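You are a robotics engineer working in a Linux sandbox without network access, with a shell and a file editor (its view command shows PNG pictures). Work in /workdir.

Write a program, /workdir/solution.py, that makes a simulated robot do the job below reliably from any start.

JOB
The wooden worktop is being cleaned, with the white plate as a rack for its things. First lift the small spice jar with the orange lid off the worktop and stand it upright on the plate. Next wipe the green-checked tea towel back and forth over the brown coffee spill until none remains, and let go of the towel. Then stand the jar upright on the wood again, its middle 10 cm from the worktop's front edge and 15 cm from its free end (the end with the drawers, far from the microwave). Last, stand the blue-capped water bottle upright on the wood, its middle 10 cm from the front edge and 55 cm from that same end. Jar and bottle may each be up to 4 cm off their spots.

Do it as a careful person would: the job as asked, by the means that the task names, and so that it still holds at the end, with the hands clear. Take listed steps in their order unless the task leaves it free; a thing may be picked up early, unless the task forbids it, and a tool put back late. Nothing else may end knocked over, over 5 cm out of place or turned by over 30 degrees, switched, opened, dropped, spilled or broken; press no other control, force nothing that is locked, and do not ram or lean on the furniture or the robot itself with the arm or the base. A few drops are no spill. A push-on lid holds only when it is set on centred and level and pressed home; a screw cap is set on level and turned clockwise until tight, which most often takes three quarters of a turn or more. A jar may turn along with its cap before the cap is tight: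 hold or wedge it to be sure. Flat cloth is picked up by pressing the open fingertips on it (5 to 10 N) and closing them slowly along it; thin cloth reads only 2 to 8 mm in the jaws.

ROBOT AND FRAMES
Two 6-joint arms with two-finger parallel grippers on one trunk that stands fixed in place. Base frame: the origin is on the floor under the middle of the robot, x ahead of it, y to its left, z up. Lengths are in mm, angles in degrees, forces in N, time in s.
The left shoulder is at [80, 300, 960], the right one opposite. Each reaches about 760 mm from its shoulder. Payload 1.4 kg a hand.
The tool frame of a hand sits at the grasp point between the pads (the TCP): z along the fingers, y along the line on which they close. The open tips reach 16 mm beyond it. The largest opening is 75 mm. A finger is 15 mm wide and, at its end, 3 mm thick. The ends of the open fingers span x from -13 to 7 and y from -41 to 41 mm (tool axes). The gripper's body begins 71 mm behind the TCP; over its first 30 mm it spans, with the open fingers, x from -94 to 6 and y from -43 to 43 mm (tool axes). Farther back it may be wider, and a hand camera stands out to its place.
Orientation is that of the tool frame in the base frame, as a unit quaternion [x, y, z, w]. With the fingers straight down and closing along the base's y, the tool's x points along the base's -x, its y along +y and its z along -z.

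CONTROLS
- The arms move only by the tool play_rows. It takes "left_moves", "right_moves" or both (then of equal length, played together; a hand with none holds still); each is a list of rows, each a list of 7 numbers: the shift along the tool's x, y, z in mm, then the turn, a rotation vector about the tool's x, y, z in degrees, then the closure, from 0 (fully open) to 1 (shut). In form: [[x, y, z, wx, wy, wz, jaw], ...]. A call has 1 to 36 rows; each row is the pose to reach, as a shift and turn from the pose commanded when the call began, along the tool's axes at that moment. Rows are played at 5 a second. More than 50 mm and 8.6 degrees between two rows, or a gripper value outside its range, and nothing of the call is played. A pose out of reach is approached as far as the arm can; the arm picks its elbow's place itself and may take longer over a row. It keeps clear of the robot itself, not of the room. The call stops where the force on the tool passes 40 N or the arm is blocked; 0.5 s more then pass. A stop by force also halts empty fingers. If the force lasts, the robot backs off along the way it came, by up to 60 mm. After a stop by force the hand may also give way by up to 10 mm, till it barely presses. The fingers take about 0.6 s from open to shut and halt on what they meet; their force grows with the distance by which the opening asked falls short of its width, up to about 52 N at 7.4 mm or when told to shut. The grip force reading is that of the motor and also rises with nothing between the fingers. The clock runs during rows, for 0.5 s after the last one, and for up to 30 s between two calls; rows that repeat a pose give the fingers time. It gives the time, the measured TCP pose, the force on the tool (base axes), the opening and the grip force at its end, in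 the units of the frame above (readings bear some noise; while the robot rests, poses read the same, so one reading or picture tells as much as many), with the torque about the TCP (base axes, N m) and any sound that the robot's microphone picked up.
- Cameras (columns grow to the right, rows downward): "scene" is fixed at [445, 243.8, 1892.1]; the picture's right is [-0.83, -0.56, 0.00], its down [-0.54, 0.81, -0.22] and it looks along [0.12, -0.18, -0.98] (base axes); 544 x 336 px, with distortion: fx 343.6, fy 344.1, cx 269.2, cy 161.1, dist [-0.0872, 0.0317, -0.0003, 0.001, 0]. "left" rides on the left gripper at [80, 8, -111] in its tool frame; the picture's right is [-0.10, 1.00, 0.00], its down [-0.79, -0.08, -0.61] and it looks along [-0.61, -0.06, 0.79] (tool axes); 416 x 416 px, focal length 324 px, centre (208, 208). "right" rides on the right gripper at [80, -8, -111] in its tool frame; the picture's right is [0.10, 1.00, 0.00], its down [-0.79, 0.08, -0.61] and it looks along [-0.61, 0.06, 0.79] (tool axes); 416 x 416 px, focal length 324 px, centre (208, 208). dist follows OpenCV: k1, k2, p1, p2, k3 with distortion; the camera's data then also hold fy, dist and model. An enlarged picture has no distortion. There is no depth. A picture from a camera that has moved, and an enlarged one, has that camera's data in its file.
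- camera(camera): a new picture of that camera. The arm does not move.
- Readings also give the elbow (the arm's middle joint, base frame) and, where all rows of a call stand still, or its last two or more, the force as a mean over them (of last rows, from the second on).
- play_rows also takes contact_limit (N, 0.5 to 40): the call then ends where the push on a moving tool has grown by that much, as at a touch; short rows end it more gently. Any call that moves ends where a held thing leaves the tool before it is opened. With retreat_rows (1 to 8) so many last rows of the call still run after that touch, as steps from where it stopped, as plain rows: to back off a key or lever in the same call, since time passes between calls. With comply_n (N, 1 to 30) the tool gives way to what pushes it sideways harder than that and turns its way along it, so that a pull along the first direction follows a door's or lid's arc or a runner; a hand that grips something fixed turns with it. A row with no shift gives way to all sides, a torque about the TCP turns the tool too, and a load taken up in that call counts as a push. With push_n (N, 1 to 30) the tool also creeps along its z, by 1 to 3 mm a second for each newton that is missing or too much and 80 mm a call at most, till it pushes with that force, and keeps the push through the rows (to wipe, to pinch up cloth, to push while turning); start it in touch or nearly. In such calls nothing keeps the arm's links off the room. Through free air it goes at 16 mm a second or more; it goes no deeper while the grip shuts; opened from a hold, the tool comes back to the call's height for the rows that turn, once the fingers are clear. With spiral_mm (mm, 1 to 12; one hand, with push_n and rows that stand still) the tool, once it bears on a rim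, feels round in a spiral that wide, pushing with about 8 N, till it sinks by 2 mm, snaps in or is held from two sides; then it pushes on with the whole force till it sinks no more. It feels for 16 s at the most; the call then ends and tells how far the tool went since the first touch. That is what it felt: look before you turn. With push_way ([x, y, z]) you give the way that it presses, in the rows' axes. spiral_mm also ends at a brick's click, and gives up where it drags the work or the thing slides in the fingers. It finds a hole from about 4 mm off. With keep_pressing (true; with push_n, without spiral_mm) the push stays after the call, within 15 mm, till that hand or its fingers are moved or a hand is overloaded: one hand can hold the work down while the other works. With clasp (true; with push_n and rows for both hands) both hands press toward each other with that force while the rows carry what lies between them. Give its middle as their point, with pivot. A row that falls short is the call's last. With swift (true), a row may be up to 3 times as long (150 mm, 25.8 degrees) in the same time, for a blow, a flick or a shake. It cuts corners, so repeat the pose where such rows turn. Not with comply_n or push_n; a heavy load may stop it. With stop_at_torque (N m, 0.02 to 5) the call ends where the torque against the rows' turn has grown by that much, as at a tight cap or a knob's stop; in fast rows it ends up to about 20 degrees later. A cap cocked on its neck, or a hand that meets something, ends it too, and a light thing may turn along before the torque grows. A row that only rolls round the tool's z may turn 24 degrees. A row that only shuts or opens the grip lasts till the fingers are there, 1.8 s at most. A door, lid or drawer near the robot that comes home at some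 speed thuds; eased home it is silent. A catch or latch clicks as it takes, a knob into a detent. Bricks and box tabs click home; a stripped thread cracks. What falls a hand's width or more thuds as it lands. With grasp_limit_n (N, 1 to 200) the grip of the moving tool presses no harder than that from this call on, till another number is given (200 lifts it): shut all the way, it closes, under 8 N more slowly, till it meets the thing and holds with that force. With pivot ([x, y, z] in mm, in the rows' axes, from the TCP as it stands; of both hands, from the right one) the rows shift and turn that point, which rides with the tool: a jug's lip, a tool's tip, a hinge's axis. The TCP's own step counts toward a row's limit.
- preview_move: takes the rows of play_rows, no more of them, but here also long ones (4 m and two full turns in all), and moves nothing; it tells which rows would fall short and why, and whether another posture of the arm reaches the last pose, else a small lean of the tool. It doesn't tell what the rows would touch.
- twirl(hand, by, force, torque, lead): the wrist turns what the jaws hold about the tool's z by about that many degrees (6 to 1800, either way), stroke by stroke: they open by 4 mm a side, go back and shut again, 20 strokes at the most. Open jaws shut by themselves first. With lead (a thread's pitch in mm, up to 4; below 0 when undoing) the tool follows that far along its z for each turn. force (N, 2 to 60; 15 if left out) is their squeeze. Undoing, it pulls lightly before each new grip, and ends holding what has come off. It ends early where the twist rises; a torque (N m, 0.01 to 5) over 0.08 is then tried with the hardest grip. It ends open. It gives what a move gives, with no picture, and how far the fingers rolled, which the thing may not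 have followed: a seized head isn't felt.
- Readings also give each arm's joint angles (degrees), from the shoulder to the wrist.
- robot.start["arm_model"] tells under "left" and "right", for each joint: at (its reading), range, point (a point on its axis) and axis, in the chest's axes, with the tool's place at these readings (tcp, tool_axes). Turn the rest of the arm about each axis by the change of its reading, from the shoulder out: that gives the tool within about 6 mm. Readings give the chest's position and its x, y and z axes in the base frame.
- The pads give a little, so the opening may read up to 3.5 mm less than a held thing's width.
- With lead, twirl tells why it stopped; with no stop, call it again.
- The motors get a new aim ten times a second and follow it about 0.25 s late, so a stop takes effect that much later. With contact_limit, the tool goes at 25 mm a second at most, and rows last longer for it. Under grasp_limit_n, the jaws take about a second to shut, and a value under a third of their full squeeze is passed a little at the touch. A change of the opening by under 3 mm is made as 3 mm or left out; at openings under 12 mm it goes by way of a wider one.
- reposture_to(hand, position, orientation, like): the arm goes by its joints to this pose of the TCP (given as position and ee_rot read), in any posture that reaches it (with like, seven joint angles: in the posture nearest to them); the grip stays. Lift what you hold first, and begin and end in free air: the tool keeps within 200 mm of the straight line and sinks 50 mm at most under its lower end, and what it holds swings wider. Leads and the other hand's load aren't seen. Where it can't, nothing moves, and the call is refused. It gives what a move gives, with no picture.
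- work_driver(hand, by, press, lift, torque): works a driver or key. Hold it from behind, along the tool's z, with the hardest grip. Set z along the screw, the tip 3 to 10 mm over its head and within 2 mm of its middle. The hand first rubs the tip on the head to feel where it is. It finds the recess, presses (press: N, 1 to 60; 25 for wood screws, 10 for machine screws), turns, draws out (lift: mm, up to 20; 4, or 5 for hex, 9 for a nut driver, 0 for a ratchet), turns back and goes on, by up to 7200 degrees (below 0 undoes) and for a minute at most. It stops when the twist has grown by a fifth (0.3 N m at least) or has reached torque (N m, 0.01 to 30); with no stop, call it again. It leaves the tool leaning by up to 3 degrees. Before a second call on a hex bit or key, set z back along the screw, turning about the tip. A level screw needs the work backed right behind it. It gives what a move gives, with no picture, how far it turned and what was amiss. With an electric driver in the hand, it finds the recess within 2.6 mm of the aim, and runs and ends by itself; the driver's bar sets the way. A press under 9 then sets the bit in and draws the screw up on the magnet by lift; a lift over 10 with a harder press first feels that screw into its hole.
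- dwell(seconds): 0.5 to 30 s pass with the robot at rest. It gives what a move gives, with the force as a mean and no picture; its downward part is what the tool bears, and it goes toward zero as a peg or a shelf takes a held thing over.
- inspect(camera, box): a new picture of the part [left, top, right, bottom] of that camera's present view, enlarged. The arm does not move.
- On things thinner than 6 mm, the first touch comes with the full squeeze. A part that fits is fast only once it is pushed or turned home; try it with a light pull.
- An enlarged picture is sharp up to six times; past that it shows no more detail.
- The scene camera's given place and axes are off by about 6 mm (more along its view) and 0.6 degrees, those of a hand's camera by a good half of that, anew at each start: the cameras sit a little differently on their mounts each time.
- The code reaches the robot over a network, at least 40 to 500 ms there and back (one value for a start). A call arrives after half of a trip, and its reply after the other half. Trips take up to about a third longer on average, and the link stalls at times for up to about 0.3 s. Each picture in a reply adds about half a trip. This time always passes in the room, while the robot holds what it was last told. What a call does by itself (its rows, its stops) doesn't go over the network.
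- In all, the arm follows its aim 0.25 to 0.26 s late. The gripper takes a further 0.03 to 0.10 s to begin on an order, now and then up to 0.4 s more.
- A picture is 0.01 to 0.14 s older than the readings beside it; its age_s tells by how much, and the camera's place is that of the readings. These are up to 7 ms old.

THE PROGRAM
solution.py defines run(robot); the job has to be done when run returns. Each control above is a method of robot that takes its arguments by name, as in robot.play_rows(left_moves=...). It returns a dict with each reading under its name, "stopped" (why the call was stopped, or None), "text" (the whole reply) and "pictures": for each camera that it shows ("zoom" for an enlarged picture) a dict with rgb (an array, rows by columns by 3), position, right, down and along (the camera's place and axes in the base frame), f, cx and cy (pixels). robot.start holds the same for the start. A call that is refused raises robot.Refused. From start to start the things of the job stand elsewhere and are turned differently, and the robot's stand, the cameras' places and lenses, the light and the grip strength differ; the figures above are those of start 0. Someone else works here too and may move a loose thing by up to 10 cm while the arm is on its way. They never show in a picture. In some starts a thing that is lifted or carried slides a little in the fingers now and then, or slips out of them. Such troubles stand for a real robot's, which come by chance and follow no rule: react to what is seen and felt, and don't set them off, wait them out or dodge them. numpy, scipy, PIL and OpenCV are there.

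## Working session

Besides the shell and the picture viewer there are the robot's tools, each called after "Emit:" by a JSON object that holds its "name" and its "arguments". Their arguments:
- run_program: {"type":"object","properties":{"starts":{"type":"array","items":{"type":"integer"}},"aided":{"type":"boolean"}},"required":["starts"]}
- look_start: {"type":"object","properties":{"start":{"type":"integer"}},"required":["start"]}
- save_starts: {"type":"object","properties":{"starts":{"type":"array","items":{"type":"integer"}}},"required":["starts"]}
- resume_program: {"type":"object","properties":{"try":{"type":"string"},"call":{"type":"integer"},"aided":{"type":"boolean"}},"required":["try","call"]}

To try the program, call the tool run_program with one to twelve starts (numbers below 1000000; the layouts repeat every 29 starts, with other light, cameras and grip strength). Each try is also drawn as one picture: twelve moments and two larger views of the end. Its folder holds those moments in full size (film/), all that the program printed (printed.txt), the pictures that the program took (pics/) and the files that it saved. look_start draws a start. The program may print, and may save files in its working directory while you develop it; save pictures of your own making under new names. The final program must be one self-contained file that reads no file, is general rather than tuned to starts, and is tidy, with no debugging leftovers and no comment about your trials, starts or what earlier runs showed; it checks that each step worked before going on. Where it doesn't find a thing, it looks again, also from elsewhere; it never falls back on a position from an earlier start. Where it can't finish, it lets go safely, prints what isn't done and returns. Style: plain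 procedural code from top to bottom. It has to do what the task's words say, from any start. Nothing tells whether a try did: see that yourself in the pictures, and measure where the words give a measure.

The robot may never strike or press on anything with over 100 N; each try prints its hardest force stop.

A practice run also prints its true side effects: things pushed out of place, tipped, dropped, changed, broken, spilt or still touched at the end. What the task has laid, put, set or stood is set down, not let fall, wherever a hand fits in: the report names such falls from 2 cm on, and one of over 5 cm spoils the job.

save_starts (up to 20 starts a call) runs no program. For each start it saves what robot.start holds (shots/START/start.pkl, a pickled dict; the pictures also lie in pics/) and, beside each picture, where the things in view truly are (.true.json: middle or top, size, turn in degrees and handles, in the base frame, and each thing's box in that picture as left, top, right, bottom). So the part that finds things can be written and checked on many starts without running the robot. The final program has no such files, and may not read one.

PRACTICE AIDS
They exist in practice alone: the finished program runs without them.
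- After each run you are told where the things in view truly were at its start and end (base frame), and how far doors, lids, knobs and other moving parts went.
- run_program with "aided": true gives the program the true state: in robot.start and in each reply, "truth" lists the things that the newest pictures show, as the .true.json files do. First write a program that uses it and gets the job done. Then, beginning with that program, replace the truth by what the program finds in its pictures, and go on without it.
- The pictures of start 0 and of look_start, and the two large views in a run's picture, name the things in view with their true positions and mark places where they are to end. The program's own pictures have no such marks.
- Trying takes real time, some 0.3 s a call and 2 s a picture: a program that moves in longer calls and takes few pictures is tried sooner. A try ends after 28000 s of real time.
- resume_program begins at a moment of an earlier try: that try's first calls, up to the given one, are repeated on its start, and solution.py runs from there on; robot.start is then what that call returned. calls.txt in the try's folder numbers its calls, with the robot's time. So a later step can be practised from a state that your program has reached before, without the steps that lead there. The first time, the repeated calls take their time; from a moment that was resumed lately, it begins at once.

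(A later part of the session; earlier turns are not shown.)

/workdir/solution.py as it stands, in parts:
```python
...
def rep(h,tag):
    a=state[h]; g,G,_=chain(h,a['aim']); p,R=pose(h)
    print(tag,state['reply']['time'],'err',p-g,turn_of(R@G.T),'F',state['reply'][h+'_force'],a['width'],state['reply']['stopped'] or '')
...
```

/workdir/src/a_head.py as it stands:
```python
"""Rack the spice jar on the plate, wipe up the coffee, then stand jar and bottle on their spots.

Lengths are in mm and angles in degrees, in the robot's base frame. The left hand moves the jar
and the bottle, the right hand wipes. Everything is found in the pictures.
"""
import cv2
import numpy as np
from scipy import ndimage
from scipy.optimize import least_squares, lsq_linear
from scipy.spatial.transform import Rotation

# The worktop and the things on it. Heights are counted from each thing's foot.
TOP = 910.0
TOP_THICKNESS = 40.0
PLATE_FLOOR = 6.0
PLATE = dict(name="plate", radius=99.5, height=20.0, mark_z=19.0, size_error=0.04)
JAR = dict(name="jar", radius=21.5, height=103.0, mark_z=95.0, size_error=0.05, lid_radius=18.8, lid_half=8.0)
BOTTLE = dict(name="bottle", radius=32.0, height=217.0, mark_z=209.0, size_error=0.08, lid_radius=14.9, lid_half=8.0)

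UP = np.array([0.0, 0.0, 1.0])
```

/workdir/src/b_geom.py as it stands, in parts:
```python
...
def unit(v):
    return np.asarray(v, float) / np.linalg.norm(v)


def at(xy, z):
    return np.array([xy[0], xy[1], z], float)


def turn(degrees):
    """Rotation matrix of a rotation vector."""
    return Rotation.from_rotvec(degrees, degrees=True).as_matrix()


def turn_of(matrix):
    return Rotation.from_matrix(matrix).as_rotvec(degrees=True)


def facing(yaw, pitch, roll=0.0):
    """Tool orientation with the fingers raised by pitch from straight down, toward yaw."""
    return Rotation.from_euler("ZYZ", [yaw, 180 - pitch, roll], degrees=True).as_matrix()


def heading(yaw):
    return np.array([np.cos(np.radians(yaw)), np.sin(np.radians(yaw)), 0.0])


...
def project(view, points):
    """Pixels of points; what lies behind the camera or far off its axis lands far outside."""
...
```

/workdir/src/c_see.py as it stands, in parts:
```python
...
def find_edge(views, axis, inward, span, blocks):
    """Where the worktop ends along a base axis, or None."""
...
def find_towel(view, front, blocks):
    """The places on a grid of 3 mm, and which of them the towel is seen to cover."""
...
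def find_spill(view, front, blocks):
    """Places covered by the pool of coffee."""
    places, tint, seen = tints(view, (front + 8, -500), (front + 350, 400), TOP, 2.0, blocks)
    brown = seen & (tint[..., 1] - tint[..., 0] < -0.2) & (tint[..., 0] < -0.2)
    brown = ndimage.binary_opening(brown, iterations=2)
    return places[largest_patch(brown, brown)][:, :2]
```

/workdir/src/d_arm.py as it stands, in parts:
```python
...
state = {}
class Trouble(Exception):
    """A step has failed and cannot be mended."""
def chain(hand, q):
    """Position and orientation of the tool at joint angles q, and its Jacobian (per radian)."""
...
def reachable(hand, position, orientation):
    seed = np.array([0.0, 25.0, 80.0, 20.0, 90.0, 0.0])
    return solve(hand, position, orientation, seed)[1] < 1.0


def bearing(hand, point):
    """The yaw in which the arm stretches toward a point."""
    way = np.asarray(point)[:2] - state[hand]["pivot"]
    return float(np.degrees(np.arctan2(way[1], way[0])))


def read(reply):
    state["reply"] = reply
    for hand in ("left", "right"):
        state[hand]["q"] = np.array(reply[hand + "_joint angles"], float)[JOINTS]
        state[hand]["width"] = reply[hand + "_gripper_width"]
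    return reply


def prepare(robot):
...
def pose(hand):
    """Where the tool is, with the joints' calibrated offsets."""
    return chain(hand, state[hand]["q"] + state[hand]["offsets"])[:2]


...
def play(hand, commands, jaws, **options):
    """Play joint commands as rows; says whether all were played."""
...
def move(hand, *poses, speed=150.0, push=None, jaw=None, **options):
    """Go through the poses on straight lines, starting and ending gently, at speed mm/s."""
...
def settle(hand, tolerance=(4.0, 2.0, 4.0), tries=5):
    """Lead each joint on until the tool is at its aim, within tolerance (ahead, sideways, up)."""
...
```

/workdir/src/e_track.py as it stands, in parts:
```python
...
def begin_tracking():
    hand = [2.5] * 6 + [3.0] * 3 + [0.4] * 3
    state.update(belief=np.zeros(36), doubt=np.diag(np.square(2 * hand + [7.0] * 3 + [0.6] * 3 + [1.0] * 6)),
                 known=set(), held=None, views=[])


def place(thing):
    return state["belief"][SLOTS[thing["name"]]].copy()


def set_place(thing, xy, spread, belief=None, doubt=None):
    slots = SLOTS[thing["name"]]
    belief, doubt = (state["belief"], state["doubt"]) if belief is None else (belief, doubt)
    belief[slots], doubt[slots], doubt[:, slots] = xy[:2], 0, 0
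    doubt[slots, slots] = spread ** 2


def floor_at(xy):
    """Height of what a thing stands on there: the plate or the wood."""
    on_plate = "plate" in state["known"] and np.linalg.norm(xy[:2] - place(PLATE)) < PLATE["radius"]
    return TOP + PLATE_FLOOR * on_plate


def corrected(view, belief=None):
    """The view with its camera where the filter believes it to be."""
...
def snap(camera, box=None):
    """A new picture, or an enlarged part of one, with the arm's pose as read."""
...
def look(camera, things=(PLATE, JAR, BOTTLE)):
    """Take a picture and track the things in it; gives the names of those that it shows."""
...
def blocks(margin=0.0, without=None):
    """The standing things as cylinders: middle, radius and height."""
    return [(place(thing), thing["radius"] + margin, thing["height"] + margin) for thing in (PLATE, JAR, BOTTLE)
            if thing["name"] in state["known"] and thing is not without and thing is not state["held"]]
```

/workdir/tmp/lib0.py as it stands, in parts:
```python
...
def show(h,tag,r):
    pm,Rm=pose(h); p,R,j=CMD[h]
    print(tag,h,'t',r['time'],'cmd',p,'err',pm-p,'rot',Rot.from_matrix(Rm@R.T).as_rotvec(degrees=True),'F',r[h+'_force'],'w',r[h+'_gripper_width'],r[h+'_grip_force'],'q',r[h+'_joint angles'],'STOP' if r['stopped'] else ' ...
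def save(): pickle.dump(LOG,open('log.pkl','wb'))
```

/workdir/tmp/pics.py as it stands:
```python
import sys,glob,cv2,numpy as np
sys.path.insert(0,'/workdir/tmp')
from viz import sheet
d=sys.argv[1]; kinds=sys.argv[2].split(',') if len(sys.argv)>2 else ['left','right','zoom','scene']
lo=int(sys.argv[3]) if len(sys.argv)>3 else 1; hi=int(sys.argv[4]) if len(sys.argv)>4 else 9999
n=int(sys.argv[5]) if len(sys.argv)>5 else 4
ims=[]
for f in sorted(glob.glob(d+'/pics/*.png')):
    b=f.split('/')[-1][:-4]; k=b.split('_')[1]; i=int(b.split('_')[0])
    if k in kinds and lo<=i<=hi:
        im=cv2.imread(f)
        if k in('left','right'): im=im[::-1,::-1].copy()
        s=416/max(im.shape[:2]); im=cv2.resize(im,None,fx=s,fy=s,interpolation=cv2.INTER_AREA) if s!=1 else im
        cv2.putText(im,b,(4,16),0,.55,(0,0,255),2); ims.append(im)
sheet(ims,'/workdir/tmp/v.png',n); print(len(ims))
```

```bash
cd /workdir && cat > src/f_plan.py <<'EOF'


# ---------------------------------------------------------------- keeping clear

# The hand as spheres in the tool frame: x, y, z and radius.
HAND = np.array([[0, 38, 8, 7], [0, -38, 8, 7], [-15, 36, -25, 14], [-15, -36, -25, 14], [-25, 35, -65, 26], [-25, -35, -65, 26],
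                 [-70, 30, -85, 28], [-70, -30, -85, 28], [35, 0, -125, 25], [80, 0, -111, 22], [-44, 0, -140, 45],
                 [-44, 0, -200, 45], [-30, 0, -260, 45]], float)


def clearance(position, orientation, obstacles):
    """Least gap between the hand, with what it holds, and upright cylinders."""
    centres = position + HAND[:, :3] @ orientation.T
    gaps = [100.0]
    for middle, radius, height in obstacles:
        aside, above = np.linalg.norm(centres[:, :2] - middle, axis=1) - radius, centres[:, 2] - TOP - height
        apart = np.where((aside > 0) & (above > 0), np.hypot(aside, above), np.maximum(aside, above))
        gaps.append((apart - HAND[:, 3]).min() * (1 if height > 60 else 4))
        if state["held"] and height > 60:
            gaps.append(np.linalg.norm(position[:2] - middle) - radius - state["held"]["radius"])
    return min(gaps)


def way_through(corners, start, goal):
    """Poses every 20 mm along the corners, turning evenly from orientation start to goal."""
    marks = np.r_[0, np.cumsum(np.linalg.norm(np.diff(corners, axis=0), axis=1) + 1e-6)]
    shares = np.linspace(0, 1, int(marks[-1] / 20) + 2)[1:]
    return [(np.array([np.interp(share * marks[-1], marks, column) for column in np.transpose(corners)]),
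             start @ turn(share * turn_of(start.T @ goal))) for share in shares]


def route(hand, position, orientation, detours, height_at=None):
    """The shortest way to a pose, straight or by one of the detours, that keeps well clear of the things."""
    here, start = chain(hand, state[hand]["aim"])[:2]
    best, best_mark = None, -np.inf
    for detour in [np.zeros(3), *detours]:
        way = way_through([here, (here + position) / 2 + detour, position], start, orientation)
        if height_at:
            way = [(at(p, height_at(p[:2])), r) for p, r in way]
        gaps = np.array([clearance(p, r, blocks()) for p, r in way])
        mark = min(gaps.min(), 35) + np.minimum(gaps, 35).mean() - 0.05 * np.linalg.norm(detour)
        if mark > best_mark and (best is None or reachable(hand, *way[len(way) // 2])):
            best, best_mark = way, mark
    return best


def travel(hand, position, orientation, **options):
    """Take the empty hand to a pose, round or over the things."""
    back = -heading(bearing(hand, position))
    detours = [rise * UP + away * back for rise in (0, 60, 140) for away in (0, 80, 160)][1:]
    return move(hand, *route(hand, position, orientation, detours), speed=200, **options)
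EOF
cat > src/g_job.py <<'EOF'


# ---------------------------------------------------------------- looking round

# Poses from which the hand cameras overlook the worktop: x, y, z, yaw and pitch.
LOOKOUTS = dict(left=[(340, 300, 1140, 0, 28), (340, 420, 1150, 8, 30), (380, 380, 1180, -25, 38), (380, 150, 1180, -10, 38)],
                right=[(340, -300, 1140, 0, 28), (400, -230, 1160, 32, 34), (340, -200, 1140, 22, 28)])


def go_to_lookout(hand, number):
    x, y, z, yaw, pitch = LOOKOUTS[hand][number]
    travel(hand, np.array([x, y, z], float), facing(yaw, pitch))


def raise_hand(hand):
    """Bring the hand up from beside the worktop, drawing it back first."""
    position, orientation = pose(hand)
    yaw = bearing(hand, position)
    back = at(state[hand]["pivot"], 0) + heading(yaw) * min(265.0, np.linalg.norm(position[:2] - state[hand]["pivot"]))
    move(hand, (at(back, position[2]), orientation), (at(back, 1000), facing(yaw, 20)), (at(back, 1120), facing(yaw, 28)), jaw=0.0)


def survey():
    """Find the things and the worktop's edges, and calibrate both arms on them."""
    for hand in ("left", "right"):
        raise_hand(hand)
    views = []
    for _ in range(2):
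        for hand in ("left", "right"):
            for number in range(len(LOOKOUTS[hand])):
                go_to_lookout(hand, number)
                for camera in ("scene", hand) if number == 0 else (hand,):
                    look(camera)
                    views.append(state["view"])
        seen = [corrected(view) for view in views]
        front = find_edge(seen, 0, 1, (-350, 400), blocks(12))
        end = front and find_edge(seen, 1, -1, (front + 20, front + 400), blocks(12))
        if end and len(state["known"]) == 3:
            state.update(front=front, end=end)
            return
    raise Trouble("the worktop's edges, the plate, the jar and the bottle were not all found")


def search(thing):
    """Look for the thing from one place after another until it is seen standing."""
    for camera in ("left", "scene", "right"):
        if look(camera, [thing]):
            return
    for forget in (False, True):
        if forget:
            state["known"].discard(thing["name"])
        for hand in ("left", "right"):
            for number in range(len(LOOKOUTS[hand])):
                go_to_lookout(hand, number)
                if look(hand, [thing]) or look("scene", [thing]):
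                    return
    raise Trouble(f"the {thing['name']} is not seen standing anywhere")


# ---------------------------------------------------------------- moving the jar and the bottle

LIFT = 13.0      # a thing is carried this high over the wood and over the plate's rim


def standoff(position, yaw, pitch, back):
    return position - back * heading(yaw) + 0.3 * back * UP, facing(yaw, pitch)


def best_yaw(hand, thing, xy, grip_height, pitch):
    """The yaw in which the hand comes to a thing standing at xy with most room, and that room."""
    position = at(xy, floor_at(xy) + grip_height)
    options = []
    for swing in (0, 12, -12, 25, -25, 40, -40):
        yaw = bearing(hand, xy) + swing
        if all(reachable(hand, position + shift, facing(yaw, pitch)) for shift in (0 * UP, 20 * UP, -60 * heading(yaw))):
            room = min(clearance(*standoff(position, yaw, pitch, back), blocks(without=thing)) for back in (0, 35, 70, 110))
            options.append((min(room, 20) - 0.1 * abs(swing), yaw))
            if room > 20:
                break
    return max(options)[::-1] if options else (None, -np.inf)


def plan_grasp(thing, target):
    """Hand, yaw, pitch and grip that suit both where the thing stands and its target."""
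    options = []
    for hand in ("left", "right"):
        for rank, (pitch, grip_height, short) in enumerate(thing["grasps"]):
            source = place(thing) - short * heading(bearing(hand, place(thing)))[:2]
            yaw, room = best_yaw(hand, thing, source, grip_height, pitch)
            if yaw is not None:
                room = min(room, best_yaw(hand, thing, target, grip_height, pitch)[1])
                options.append((room - rank, dict(hand=hand, yaw=yaw, pitch=pitch, grip_height=grip_height, short=short)))
                if room > 15:
                    return options[-1][1]
    room, grasp = max(options, key=lambda option: option[0], default=(-np.inf, None))
    if room < -15:
        raise Trouble(f"no hand can take the {thing['name']} to its place")
    return grasp


def grasp_pose(thing, grasp, back):
    position = at(place(thing), floor_at(place(thing)) + grasp["grip_height"]) - grasp["short"] * heading(grasp["yaw"])
    return standoff(position, grasp["yaw"], grasp["pitch"], back)


def draw_back(hand, yaw, pitch, distance):
    move(hand, standoff(chain(hand, state[hand]["aim"])[0], yaw, pitch, distance), speed=80)


def pick_up(thing, grasp):
    """Close in on the thing, looking at every step, and grip it; says whether it is held."""
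    hand, planned, last = grasp["hand"], place(thing), thing["radius"] + 35
    travel(hand, *grasp_pose(thing, grasp, last + 115), jaw=0.0)
    for back in (last + 50, last, last, 0):
        found = thing["name"] in look(hand, [thing])
        if np.linalg.norm(place(thing) - planned) > 18 or not (found or back == 0 or look("scene", [thing])):
            draw_back(hand, grasp["yaw"], grasp["pitch"], 0 if back > last else 50)
            return False
        if not move(hand, grasp_pose(thing, grasp, back), speed=70):
            draw_back(hand, grasp["yaw"], grasp["pitch"], 70)
            return False
        if back <= last:
            settle(hand, (4.0, 1.5, 4.0))
    grip(hand, 1.0, thing["squeeze"])
    if abs(state[hand]["width"] + 2 - 2 * thing["radius"]) > 7:
        grip(hand, 0.0)
        draw_back(hand, grasp["yaw"], grasp["pitch"], 110)
        return False
    position, orientation = pose(hand)
    grasp.update(foot=orientation.T @ (at(place(thing), floor_at(place(thing))) - position), tilt=facing(grasp["yaw"], 0).T @ orientation)
    state["held"] = thing
    return True


def grip(hand, jaw, limit=None):
    options = dict(grasp_limit_n=limit) if limit else {}
    play(hand, [state[hand]["command"]] * 4, np.r_[np.linspace(state[hand]["jaw"], jaw, 4)[1:], jaw], **options)


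def still_holds(hand, thing):
    return state[hand]["width"] > 2 * thing["radius"] - 10


def carry(thing, grasp, target):
    """Lift the held thing and bring it low over the target; says whether it got there."""
    hand = grasp["hand"]
    yaw = best_yaw(hand, thing, target, grasp["grip_height"], grasp["pitch"])[0]
    grasp["yaw"] = grasp["yaw"] if yaw is None else yaw
    orientation = facing(grasp["yaw"], 0) @ grasp["tilt"]
    foot = orientation @ grasp["foot"]

    def height_at(xy):
        gap = np.linalg.norm(xy - place(PLATE)) - PLATE["radius"] - thing["radius"]
        return TOP + LIFT + PLATE["height"] * np.clip((55 - gap) / 40, 0, 1) - foot[2]
    position, start = pose(hand)
    if not move(hand, (at(position, height_at(position[:2])), start), speed=25, push=thing["weight"] * UP):
        return False
    settle(hand, (10.0, 10.0, 3.0))
    detours = [reach * heading(angle) for reach in (40, 80, 130) for angle in range(0, 360, 45)]
    arrived = still_holds(hand, thing) and move(hand, *route(hand, at(target, TOP) - foot, orientation, detours, height_at), speed=100)
    return arrived and still_holds(hand, thing)


def set_down(thing, grasp):
    """Lower the held thing until it stands, let go, and draw the hand back."""
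    hand = grasp["hand"]
    position, orientation = chain(hand, state[hand]["aim"])[:2]
    foot = orientation @ grasp["foot"]
    if still_holds(hand, thing):
        settle(hand, (4.0, 3.0, 6.0))
        level = floor_at(position + foot) - foot[2]
        move(hand, (at(position, level + 4), orientation), speed=30)
        for depth in range(2, 30, 4):
            move(hand, (at(position, level - depth), orientation), speed=20, push=np.zeros(3))
            if pose(hand)[0][2] > level - depth + 5:
                break
    state[hand]["push"] = np.zeros(3)
    position = pose(hand)[0]
    move(hand, (position, orientation), speed=30)
    grip(hand, 0.0)
    state["held"] = None
    set_place(thing, position + foot, 8.0)
    draw_back(hand, grasp["yaw"], grasp["pitch"], thing["radius"] + 85)


def stand(thing, target_of, tolerance):
    """Stand the thing upright at target_of(), and see that it stands there."""
    for _ in range(7):
        search(thing)
        if np.linalg.norm(place(thing) - target_of()) < tolerance:
            return
        grasp = plan_grasp(thing, target_of())
        if pick_up(thing, grasp):
            carry(thing, grasp, target_of())
            set_down(thing, grasp)
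    raise Trouble(f"the {thing['name']} could not be brought to its place")


def rack_spot():
    """A place on the plate's floor beside the bottle."""
    away = place(PLATE) - place(BOTTLE)
    way = unit(away + 5 * unit(state["left"]["pivot"] - place(PLATE)))
    return place(PLATE) + way * np.clip(73 - np.linalg.norm(away), 0, 50)


def spot(from_front, from_end):
    return np.array([state["front"] + from_front, state["end"] - from_end])


# ---------------------------------------------------------------- wiping

PRESS = 7.0


def cloth_pose(xy, pitch=42.0, roll=0.0, rise=0.0):
    """Pose of the right hand with its fingertips on the cloth at xy."""
    orientation = facing(bearing("right", xy), pitch, roll)
    return at(xy, TOP + 5 + rise) - 16 * orientation[:, 2], orientation


def pinch_point(view):
    """A place well inside the towel, near its front left corner, or None."""
    places, cloth = find_towel(corrected(view), state["front"], blocks(10))
    depth = 3.0 * ndimage.distance_transform_edt(np.pad(cloth, 1))[1:-1, 1:-1]
    if depth.max() < 25:
        return None
    inside = places[depth >= min(48.0, 0.8 * depth.max())][:, :2]
    return inside[np.argmax(inside[:, 1] - inside[:, 0])]


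def take_towel():
    """Pinch the towel; gives the place where it was pinched."""
    for attempt in range(6):
        go_to_lookout("right", attempt % len(LOOKOUTS["right"]))
        point = pinch_point(snap("right"))
        if point is None:
            point = pinch_point(snap("scene"))
        for _ in range(3):
            if point is None:
                break
            travel("right", at(point, TOP + 150) - 130 * heading(bearing("right", point)), facing(bearing("right", point), 30), jaw=0.0)
            planned, point = point, pinch_point(snap("right"))
            if point is not None and np.linalg.norm(point - planned) < 25:
                break
        if point is None:
            continue
        move("right", cloth_pose(point, rise=35))
        move("right", cloth_pose(point), speed=50)
        move("right", cloth_pose(point), push=-PRESS * UP)
        play("right", [state["right"]["command"]] * 12, np.r_[np.linspace(0.1, 1, 10), 1, 1])
        if state["right"]["width"] > 1.5:
            return point
        release_towel()
    raise Trouble("the towel could not be picked up")


def release_towel():
    position, orientation = chain("right", state["right"]["aim"])[:2]
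    move("right", (position + 4 * UP, orientation), push=np.zeros(3))
    grip("right", 0.0)
    yaw = bearing("right", position)
    move("right", (position + 50 * UP - 15 * heading(yaw), orientation), (position + 130 * UP - 130 * heading(yaw), facing(yaw, 30)))


def locate_spill():
    for hand in ("right", "left"):
        for number in range(len(LOOKOUTS[hand]))[::-1]:
            go_to_lookout(hand, number)
            pools = [find_spill(corrected(snap(camera)), state["front"], blocks(12)) for camera in (hand, "scene")]
            if max(map(len, pools)) > 250:
                return pools[0] if len(pools[0]) > 0.8 * len(pools[1]) else pools[1]
    raise Trouble("the spill was not found")


def wipe_lanes(stains, rest):
    """Rub back and forth over the stains in lanes; says whether the towel stayed in the fingers."""
    low, high = stains.min(0), stains.max(0)
    lanes = np.linspace(low[0], high[0], int((high[0] - low[0]) / 14) + 2)
    ends = np.array([[x, stains[abs(stains[:, 0] - x) < 25 + abs(stains[:, 0] - x).min(), 1].max() + 20] for x in lanes])
    for pitch, roll in ((42, 0), (46, 20), (50, 45), (53, 60)):
        if all(reachable("right", *cloth_pose(end, pitch, roll)) for end in ends):
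            break
    for end in [*ends, *ends[::-1]]:
        for side, corner in ((-1, [end[0], low[1] - 55]), (1, end)):
            drag = np.array([0, side * state["drag"], -PRESS])
            move("right", cloth_pose(corner, pitch, roll), speed=110, push=drag)
            trail = side * (chain("right", state["right"]["aim"])[0] - pose("right")[0])[1]
            state["drag"] = np.clip(state["drag"] + 0.05 * trail, 1, 6)
            if state["right"]["width"] < 1.0:
                return False
    move("right", cloth_pose([lanes[0], low[1] - 55]), cloth_pose(rest), speed=110, push=[0, -state["drag"], -PRESS])
    return state["right"]["width"] > 1.0


def watch(stains):
    """Enlarged pictures of the stains' surroundings."""
    views = []
    corners = np.array([at([x, y], TOP) for x in (stains[:, 0].min() - 40, stains[:, 0].max() + 40)
                        for y in (stains[:, 1].min() - 80, stains[:, 1].max() + 50)])
    for camera in ("left", "scene"):
        view = corrected(snap(camera))
        pixels = np.clip(project(view, corners), 0, view["rgb"].shape[1::-1])
        if np.ptp(pixels, axis=0).min() > 20:
            views.append(corrected(snap(camera, [int(v) for v in (*pixels.min(0), *pixels.max(0))])))
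    return views


def wipe():
    spill = locate_spill()
    middle = spill.mean(0)
    yaw = bearing("left", middle)
    travel("left", at(middle, 1180) - 290 * heading(yaw + 5), facing(yaw + 5, 34))
    watch(spill)
    state["drag"] = 3.3
    origin = take_towel()
    for _ in range(2):
        wipe_lanes(spill, origin - [0, 60])
        watch(spill)
    move("right", cloth_pose(origin), speed=80, push=[0, state["drag"], -PRESS])
    release_towel()
    go_to_lookout("right", -1)
    watch(spill)


# ---------------------------------------------------------------- the job

def run(robot):
    prepare(robot)
    begin_tracking()
    try:
        survey()
        stand(JAR, rack_spot, 20)
        wipe()
        stand(JAR, lambda: spot(100, 150), 20)
        stand(BOTTLE, lambda: spot(100, 550), 20)
        go_to_lookout("left", -1)
    except (Trouble, robot.Refused) as trouble:
        print("Not done:", trouble)
EOF
python3 - <<'EOF'
s=open('/workdir/src/a_head.py').read()
s=s.replace('''lid_radius=18.8, lid_half=8.0)''','''lid_radius=18.8, lid_half=8.0,
           weight=1.2, squeeze=20.0, grasps=[(60, 66, 0), (68, 68, 0), (74, 72, 0), (45, 66, 0)])''')
s=s.replace('''lid_radius=14.9, lid_half=8.0)''','''lid_radius=14.9, lid_half=8.0,
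              weight=5.0, squeeze=30.0, grasps=[(80, 120, 0), (88, 124, 0), (94, 128, 2), (96, 130, 7), (65, 120, 0)])''')
open('/workdir/src/a_head.py','w').write(s)
EOF
cat > src/z_debug.py <<'EOF'


# ---- debugging wrappers
import pickle, traceback
np.set_printoptions(precision=1, suppress=True, linewidth=200)
LOG = open("log.txt", "w")
def say(*a):
    print("%6.1f" % state["reply"]["time"], *a, file=LOG); LOG.flush()
def brief(x):
    if isinstance(x, dict): return x.get("name") or ("view" if "rgb" in x else {k: (round(v, 1) if isinstance(v, float) else v) for k, v in x.items() if not isinstance(v, np.ndarray)})
    if isinstance(x, np.ndarray): return x if x.size < 5 else "arr%s" % (x.shape,)
    if isinstance(x, (list, tuple)): return [brief(v) for v in x][:4]
    if callable(x): return ""
    return x
def wrap(name, after=None):
    f = globals()[name]
    def g(*a, **k):
        if not after: say(">", name, *[brief(x) for x in a])
        r = f(*a, **k)
        if after: after(r, *a, **k)
        else: say("<", name, brief(r))
        return r
    globals()[name] = g
def after_move(r, hand, *a, **k):
    arm = state[hand]; g, G, _ = chain(hand, arm["aim"]); p, R = pose(hand); rep = state["reply"]
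    say("   mv", hand[0], r, "aim", g, "err", p - g, turn_of(R @ G.T), "F", rep[hand + "_force"], "w", arm["width"], rep[hand + "_grip_force"], rep["stopped"] or "", rep.get("sound") or "")
def after_play(r, hand, *a, **k):
    t = state["reply"]["text"]
    if not r or "sound" in t or "heard" in t: say("   !!", t[:400].replace("\n", " | ")); print("!!", state["reply"]["time"], state["reply"]["stopped"], t[:150].replace("\n", " | "))
def after_look(r, cam, *a):
    say("   look", cam, sorted(r), *[place(t) for t in (JAR, BOTTLE, PLATE)], state[cam]["offsets"] if cam != "scene" else "")
VIEWS = []
def after_snap(r, cam, box=None):
    VIEWS.append((state["reply"]["time"], box, dict(r, rgb=r["rgb"].astype(np.uint8)), state["belief"].copy(), state["held"] and state["held"]["name"]))
for n in DEBUG_STEPS: wrap(n)
wrap("move", after_move); wrap("settle", after_move); wrap("grip", after_move); wrap("play", after_play); wrap("look", after_look); wrap("snap", after_snap)
_run = run
def run(robot):
    try:
        _run(robot)
    except Exception:
        print(traceback.format_exc()[-900:])
    print("front/end", state.get("front"), state.get("end"), *[place(t) for t in (JAR, BOTTLE, PLATE)])
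    pickle.dump(dict(views=VIEWS, start={k: v for k, v in robot.start.items() if k != "pictures"}, front=state.get("front"), end=state.get("end")), open("views.pkl", "wb"))
EOF
cat > build.sh <<'EOF'
#!/bin/bash
# usage: build.sh [debug]
cd /workdir
cat src/a_head.py src/b_geom.py src/c_see.py src/d_arm.py src/e_track.py src/f_plan.py src/g_job.py > solution.py
if [ "$1" = debug ]; then cat src/y_steps.py src/z_debug.py >> solution.py; fi
python3 -m py_compile solution.py && wc -l solution.py
EOF
chmod +x build.sh
echo 'DEBUG_STEPS = "survey search plan_grasp pick_up carry set_down take_towel release_towel locate_spill wipe_lanes pinch_point".split()' > src/y_steps.py
./build.sh debug
```

```text
1061 solution.py
```

Emit:
{"name": "run_program", "arguments": {"starts": [1]}}

```text
start 1: the program ran to its end; ended at 127 s after 84 calls; force stops 0; side effects: spice/cap on the floor; spice broken; spilled 37 ml or g; spice/cap was pushed out of place; bit~0/7 is still touched; something was spilt; picture: runs/010_start1/film.png
truly, at the start (base frame, mm): spice jar middle [597.0, 257.0, 960.0], turned 115.0 degrees; side plate middle [687.0, 110.0, 920.0], turned 0.0 degrees; tea towel middle [710.0, -284.0, 913.0], its own corners [[569.0, -386.0, 911.0], [575.0, -384.0, 913.0], [575.0, -384.0, 915.0], [571.0, -377.0, 917.0]], 26% lying open; counter worktop top [838.0, -370.0, 910.0], turned -90.0 degrees; water bottle middle [712.0, 90.0, 1023.0], turned 0.0 degrees; lid middle [597.0, 257.0, 1004.0], turned 115.0 degrees; top counter drawer middle [774.0, 128.0, 778.0], slid to 0.0 (shut 0.0, open 475.0); left counter cupboard door middle [577.0, -454.0, 510.0], turned to 0.0 degrees (shut 0.0, open 94.0); lid middle [712.0, 90.0, 1126.0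], turned 0.0 degrees
truly, at the end (base frame, mm): spice jar middle [1900.0, 7853.0, -59997.0], turned 82.0 degrees; side plate middle [687.0, 110.0, 920.0], turned 0.0 degrees; tea towel middle [710.0, -284.0, 913.0], its own corners [[569.0, -386.0, 911.0], [575.0, -384.0, 913.0], [575.0, -384.0, 915.0], [571.0, -377.0, 917.0]], 26% lying open; counter worktop top [838.0, -370.0, 910.0], turned -90.0 degrees; water bottle middle [712.0, 90.0, 1023.0], turned 0.0 degrees; lid middle [712.0, 90.0, 1126.0], turned 0.0 degrees
truly, parts that move: top counter drawer slides from 0 (shut) to 475 (open) mm: 0 at the start, 0 to 0 on the way, 0 at the end; left counter cupboard door turns from 0 (shut) to 94 (open) degrees: 0 at the start, 0 to 0 on the way, 0 at the end; second counter drawer slides from 0 (shut) to 475 (open) mm: 0 at the start, 0 to 0 on the way, 0 at the end
!! 61.5 stopped in row 5 (left hand): the held thing left the tool; the commanded pose is now the measured one time: 61.5 | left_position: [613.6, 192.0, 1032.0] | left_ee_rot: [0.049, 0.838, -0.071, 0.539] | left_force: [2.2, -0.3, 2.1] | left_moment: [0.03, 0.09, 0.0
!! 63.1 None time: 63.1 | left_position: [610.9, 193.0, 1026.9] | left_ee_rot: [0.048, 0.843, -0.07, 0.531] | left_force: [1.0, 0.1, 0.4] | left_mean force: [-0.27, 0.2, 0
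Not done: the jar is not seen standing anywhere
front/end 511.56160119420616 472.92577561055157 [601.1 192.9] [690.4  95.6] [668.5 101.2]
```

```bash
cd /workdir && cut -c1-210 runs/010_start1/log.txt | head -70; python3 tmp/pics.py runs/010_start1 left,right 1 60 5
```

```text
   0.0 > survey
   3.4    mv l True aim [ 325.1  299.7 1120. ] err [ 0.  -0.9 -1.5] [-0.4  0.3  0.1] F [-3.1, 0.1, -6.2] w 74.9 0.1  
   7.0    mv r True aim [ 325.1 -300.1 1120. ] err [-0.1 -0.3 -2. ] [0.  0.6 0. ] F [-3.0, 0.0, -4.0] w 74.9 0.1  
   8.8    mv l True aim [ 340.  300. 1140.] err [-0.5 -0.7 -0.3] [-0.4  0.   0.1] F [-2.8, 0.1, -4.3] w 74.9 0.0  
   8.8    look scene ['bottle', 'jar', 'plate'] [597.  259.1] [710.6  96.3] [688.9 115.2] 
   8.8    look left ['jar', 'plate'] [596.  260.1] [711.1  97.5] [690.7 116.7] [ 2.   0.7  0.5  1.1  1.4 -2.3]
  12.9    mv l True aim [ 340.  420. 1150.] err [-0.8  0.3 -1.7] [-0.2  0.3  0.1] F [-0.5, -0.4, 0.0] w 74.9 0.0  
  12.9    look left ['jar'] [582.3 257.2] [700.4  95.1] [680.6 112.7] [ 1.4 -0.3  0.4  3.8 -0.2 -0.7]
  16.4    mv l True aim [ 380.3  377.4 1172.8] err [4.4 0.9 1.7] [ 0.2 -0.5 -0.2] F [2.1, 2.2, 4.3] w 74.9 0.1  
  16.4    look left ['bottle', 'jar', 'plate'] [578.2 240.5] [693.   98.3] [682.1  78.5] [ 2.6  0.2 -0.   4.3  1.4  0.8]
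  20.1    mv l True aim [ 380.  150. 1180.] err [ 1.5 -0.2  0.9] [ 0.2 -0.2  0. ] F [-2.7, 2.4, -5.6] w 74.9 0.1  
  20.1    look left ['bottle', 'jar'] [569.6 250.1] [688.9  98.8] [673.5  89.4] [ 1.9 -0.7  0.6  4.2  1.8 -1. ]
  22.7    mv r True aim [ 340. -300. 1140.] err [ 0.1 -0.4 -2.4] [ 0.1  0.4 -0.1] F [-2.1, -0.3, -5.0] w 74.9 0.0  
  22.7    look scene ['bottle', 'jar', 'plate'] [574.6 253.5] [690.4  95.7] [667.6  99.5] 
  22.7    look right ['bottle'] [575.1 252.6] [691.   94.5] [668.   98.3] [ 2.2 -3.7 -3.4 -2.  -3.   0. ]
  26.8    mv r True aim [ 400. -230. 1160.] err [5.9 2.  2.5] [ 0.4 -1.2  0.1] F [-5.5, -0.5, -5.7] w 74.9 0.1  
  26.8    look right ['bottle'] [573.1 250.2] [688.   92.2] [665.2  95.6] [ 1.  -4.4 -3.5 -2.8 -2.6 -2.8]
  29.6    mv r True aim [ 340. -200. 1140.] err [2.3 1.8 0.8] [ 0.3 -0.4  0.1] F [3.9, -0.1, 2.9] w 74.9 0.1  
  29.6    look right ['bottle'] [573.1 250.7] [688.2  92.8] [665.4  96.3] [ 0.5 -5.3 -3.2 -1.5 -3.1 -2.1]
  29.6 < survey None
  29.6 > search jar
  29.6    look left ['jar'] [571.6 251.6] [686.8  93.2] [663.8  97.2] [ 1.3 -0.5  0.4  3.9  1.2 -3.3]
  29.6 < search None
  29.6 > plan_grasp jar [615.1 107. ]
  29.6 < plan_grasp {'hand': 'left', 'yaw': -5.4, 'pitch': 60, 'grip_height': 66, 'short': 0}
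  29.6 > pick_up jar {'hand': 'left', 'yaw': -5.4, 'pitch': 60, 'grip_height': 66, 'short': 0}
  34.4    mv l True aim [ 400.9  267.7 1027.4] err [-1.3  2.8  2.1] [-0.  -0.4  0.1] F [3.4, -1.2, 2.9] w 74.9 0.1  
  34.4    look left ['jar'] [571.7 253.7] [687.   94.8] [663.9  99.5] [ 1.5 -0.7  0.5  3.9  1.3 -3.1]
  37.6    mv l True aim [ 465.6  263.7 1007.9] err [ 0.4  1.8 -1.5] [-0.1  0.3  0.4] F [-5.1, -1.5, -1.1] w 74.9 0.1  
  37.6    look left ['jar'] [572.8 254. ] [688.1  94.8] [665.1  99.8] [ 1.5 -0.7  0.7  3.7  1.3 -3.1]
  40.8    mv l True aim [516.6 259.3 992.9] err [ 0.2  2.  -0.4] [-0.1  0.1  0.4] F [-4.2, -0.4, -1.4] w 74.9 0.1  
  45.2    mv l True aim [516.6 259.3 992.9] err [0.8 0.3 1.4] [ 0.1 -0.3  0.2] F [1.6, 1.0, 0.6] w 74.9 0.0  
  45.2    look left ['jar'] [575.3 255.8] [689.5  95.5] [667.3 100.9] [ 0.9 -0.6  0.8  3.6  1.  -3.9]
  47.7    mv l True aim [519.  261.1 992.9] err [-1.2  0.5 -0.1] [ 0.4 -0.3  0. ] F [-0.1, 0.7, 0.1] w 74.9 0.1  
  47.7    mv l True aim [519.  261.1 992.9] err [-1.2  0.5 -0.1] [ 0.4 -0.3  0. ] F [-0.1, 0.7, 0.1] w 74.9 0.1  
  47.7    look left ['jar'] [576.4 256.2] [690.4  95.6] [668.4 101.3] [ 0.8 -0.6  0.9  3.4  0.9 -4.1]
  51.0    mv l True aim [576.4 256.2 976. ] err [ 1.2 -0.8  0.1] [ 0.3 -0.4 -0. ] F [-4.6, -0.1, -0.2] w 74.9 0.1  
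  51.0    mv l True aim [576.4 256.2 976. ] err [ 1.2 -0.8  0.1] [ 0.3 -0.4 -0. ] F [-4.6, -0.1, -0.2] w 74.9 0.1  
  54.2    mv l None aim [576.4 256.2 976. ] err [ 2.5 -0.4  0.6] [ 0.3 -0.5  0.2] F [-3.1, 0.6, -0.5] w 43.2 18.7  
  54.2 < pick_up True
  54.2 > carry jar {'hand': 'left', 'yaw': -5.4, 'pitch': 60, 'grip_height': 66, 'short': 0} [620.1 114.3]
  56.4    mv l True aim [578.9 255.8 989.6] err [-0.8 -0.8 -7.1] [ 0.1  1.2 -0.1] F [-1.9, 1.3, -3.2] w 43.2 18.3  
  59.2    mv l True aim [578.9 255.8 989.6] err [-1.5  0.1 -0. ] [0.  0.4 0. ] F [0.9, 0.3, -3.3] w 43.2 19.1  
  61.5    !! time: 61.5 | left_position: [613.6, 192.0, 1032.0] | left_ee_rot: [0.049, 0.838, -0.071, 0.539] | left_force: [2.2, -0.3, 2.1] | left_moment: [0.03, 0.09, 0.04] | left_gripper_width: 23.4 | left_gr
  61.5    mv l False aim [ 601.5  192.7 1019.5] err [0. 0. 0.] [0. 0. 0.] F [2.2, -0.3, 2.1] w 23.4 0.1 stopped in row 5 (left hand): the held thing left the tool; the commanded pose is now the measured one 
  61.5 < carry False
  61.5 > set_down jar {'hand': 'left', 'yaw': -18.3, 'pitch': 60, 'grip_height': 66, 'short': 0}
  63.1    !! time: 63.1 | left_position: [610.9, 193.0, 1026.9] | left_ee_rot: [0.048, 0.843, -0.07, 0.531] | left_force: [1.0, 0.1, 0.4] | left_mean force: [-0.27, 0.2, 0.84] | left_moment: [0.03, -0.05, 0.01]
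  63.1    mv l True aim [ 601.5  192.7 1019.5] err [-2.8  1.6 -5.9] [0.3 1.2 0.1] F [1.0, 0.1, 0.4] w 0.0 0.6  
  65.5    mv l None aim [ 601.5  192.7 1019.5] err [-3.2  1.4 -6.7] [ 0.3  1.3 -0. ] F [-0.6, 0.7, 0.7] w 74.9 0.1  
  68.3    mv l True aim [ 500.4  226.1 1051.5] err [ -5.9   2.2 -11.7] [0.6 2.9 0.1] F [1.8, -1.7, 1.3] w 74.9 0.0  
  68.3 < set_down None
  68.3 > search jar
  68.3    look left [] [601.1 192.9] [690.4  95.6] [668.4 101.3] [ 0.8 -0.6  0.9  3.4  0.9 -4.1]
  68.3    look scene [] [601.1 192.9] [690.4  95.6] [668.4 101.3] 
  68.3    look right [] [601.1 192.9] [690.4  95.6] [668.4 101.3] [ 0.5 -5.2 -3.2 -1.6 -3.2 -2.1]
  73.8    mv l True aim [ 340.  300. 1140.] err [ 0.7  0.6 -3.4] [0.6 2.5 0.1] F [-5.9, -1.7, -7.7] w 74.9 0.0  
  73.8    look left [] [601.1 192.9] [690.4  95.6] [668.5 101.3] [ 0.8 -0.6  0.9  3.4  0.9 -4.1]
  73.8    look scene [] [601.1 192.9] [690.4  95.6] [668.5 101.3] 
  77.7    mv l True aim [ 340.  420. 1150.] err [-0.4  1.5 -1.1] [0.2 2.5 0.1] F [-1.8, -1.8, -3.0] w 74.9 0.1  
  77.7    look left [] [601.1 192.9] [690.4  95.6] [668.5 101.3] [ 0.8 -0.6  0.9  3.4  0.9 -4.1]
  77.7    look scene [] [601.1 192.9] [690.4  95.6] [668.5 101.3] 
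  81.9    mv l True aim [ 380.3  377.4 1172.8] err [ 1.5 -2.  -2.9] [ 0.1  2.9 -0.4] F [-5.0, -2.3, -8.2] w 74.9 0.0  
  81.9    look left [] [601.1 192.9] [690.4  95.6] [668.5 101.2] [ 0.8 -0.6  0.9  3.4  0.9 -4.1]
  81.9    look scene [] [601.1 192.9] [690.4  95.6] [668.5 101.2] 
  86.2    mv l True aim [ 380.  150. 1180.] err [ 1.1 -1.6 -5. ] [ 0.3  2.4 -0.2] F [-3.4, 2.9, -6.5] w 74.9 0.1  
  86.2    look left [] [601.1 192.9] [690.4  95.6] [668.5 101.3] [ 0.8 -0.6  0.9  3.4  0.9 -4.1]
  86.2    look scene [] [601.1 192.9] [690.4  95.6] [668.5 101.3] 
  89.9    mv r True aim [ 340. -300. 1140.] err [ 0.1 -1.5 -2.6] [ 0.1  0.7 -0.4] F [0.7, 0.8, 1.5] w 74.9 0.1  
  89.9    look right [] [601.1 192.9] [690.4  95.6] [668.5 101.2] [ 0.5 -5.2 -3.2 -1.6 -3.2 -2.2]
17
```

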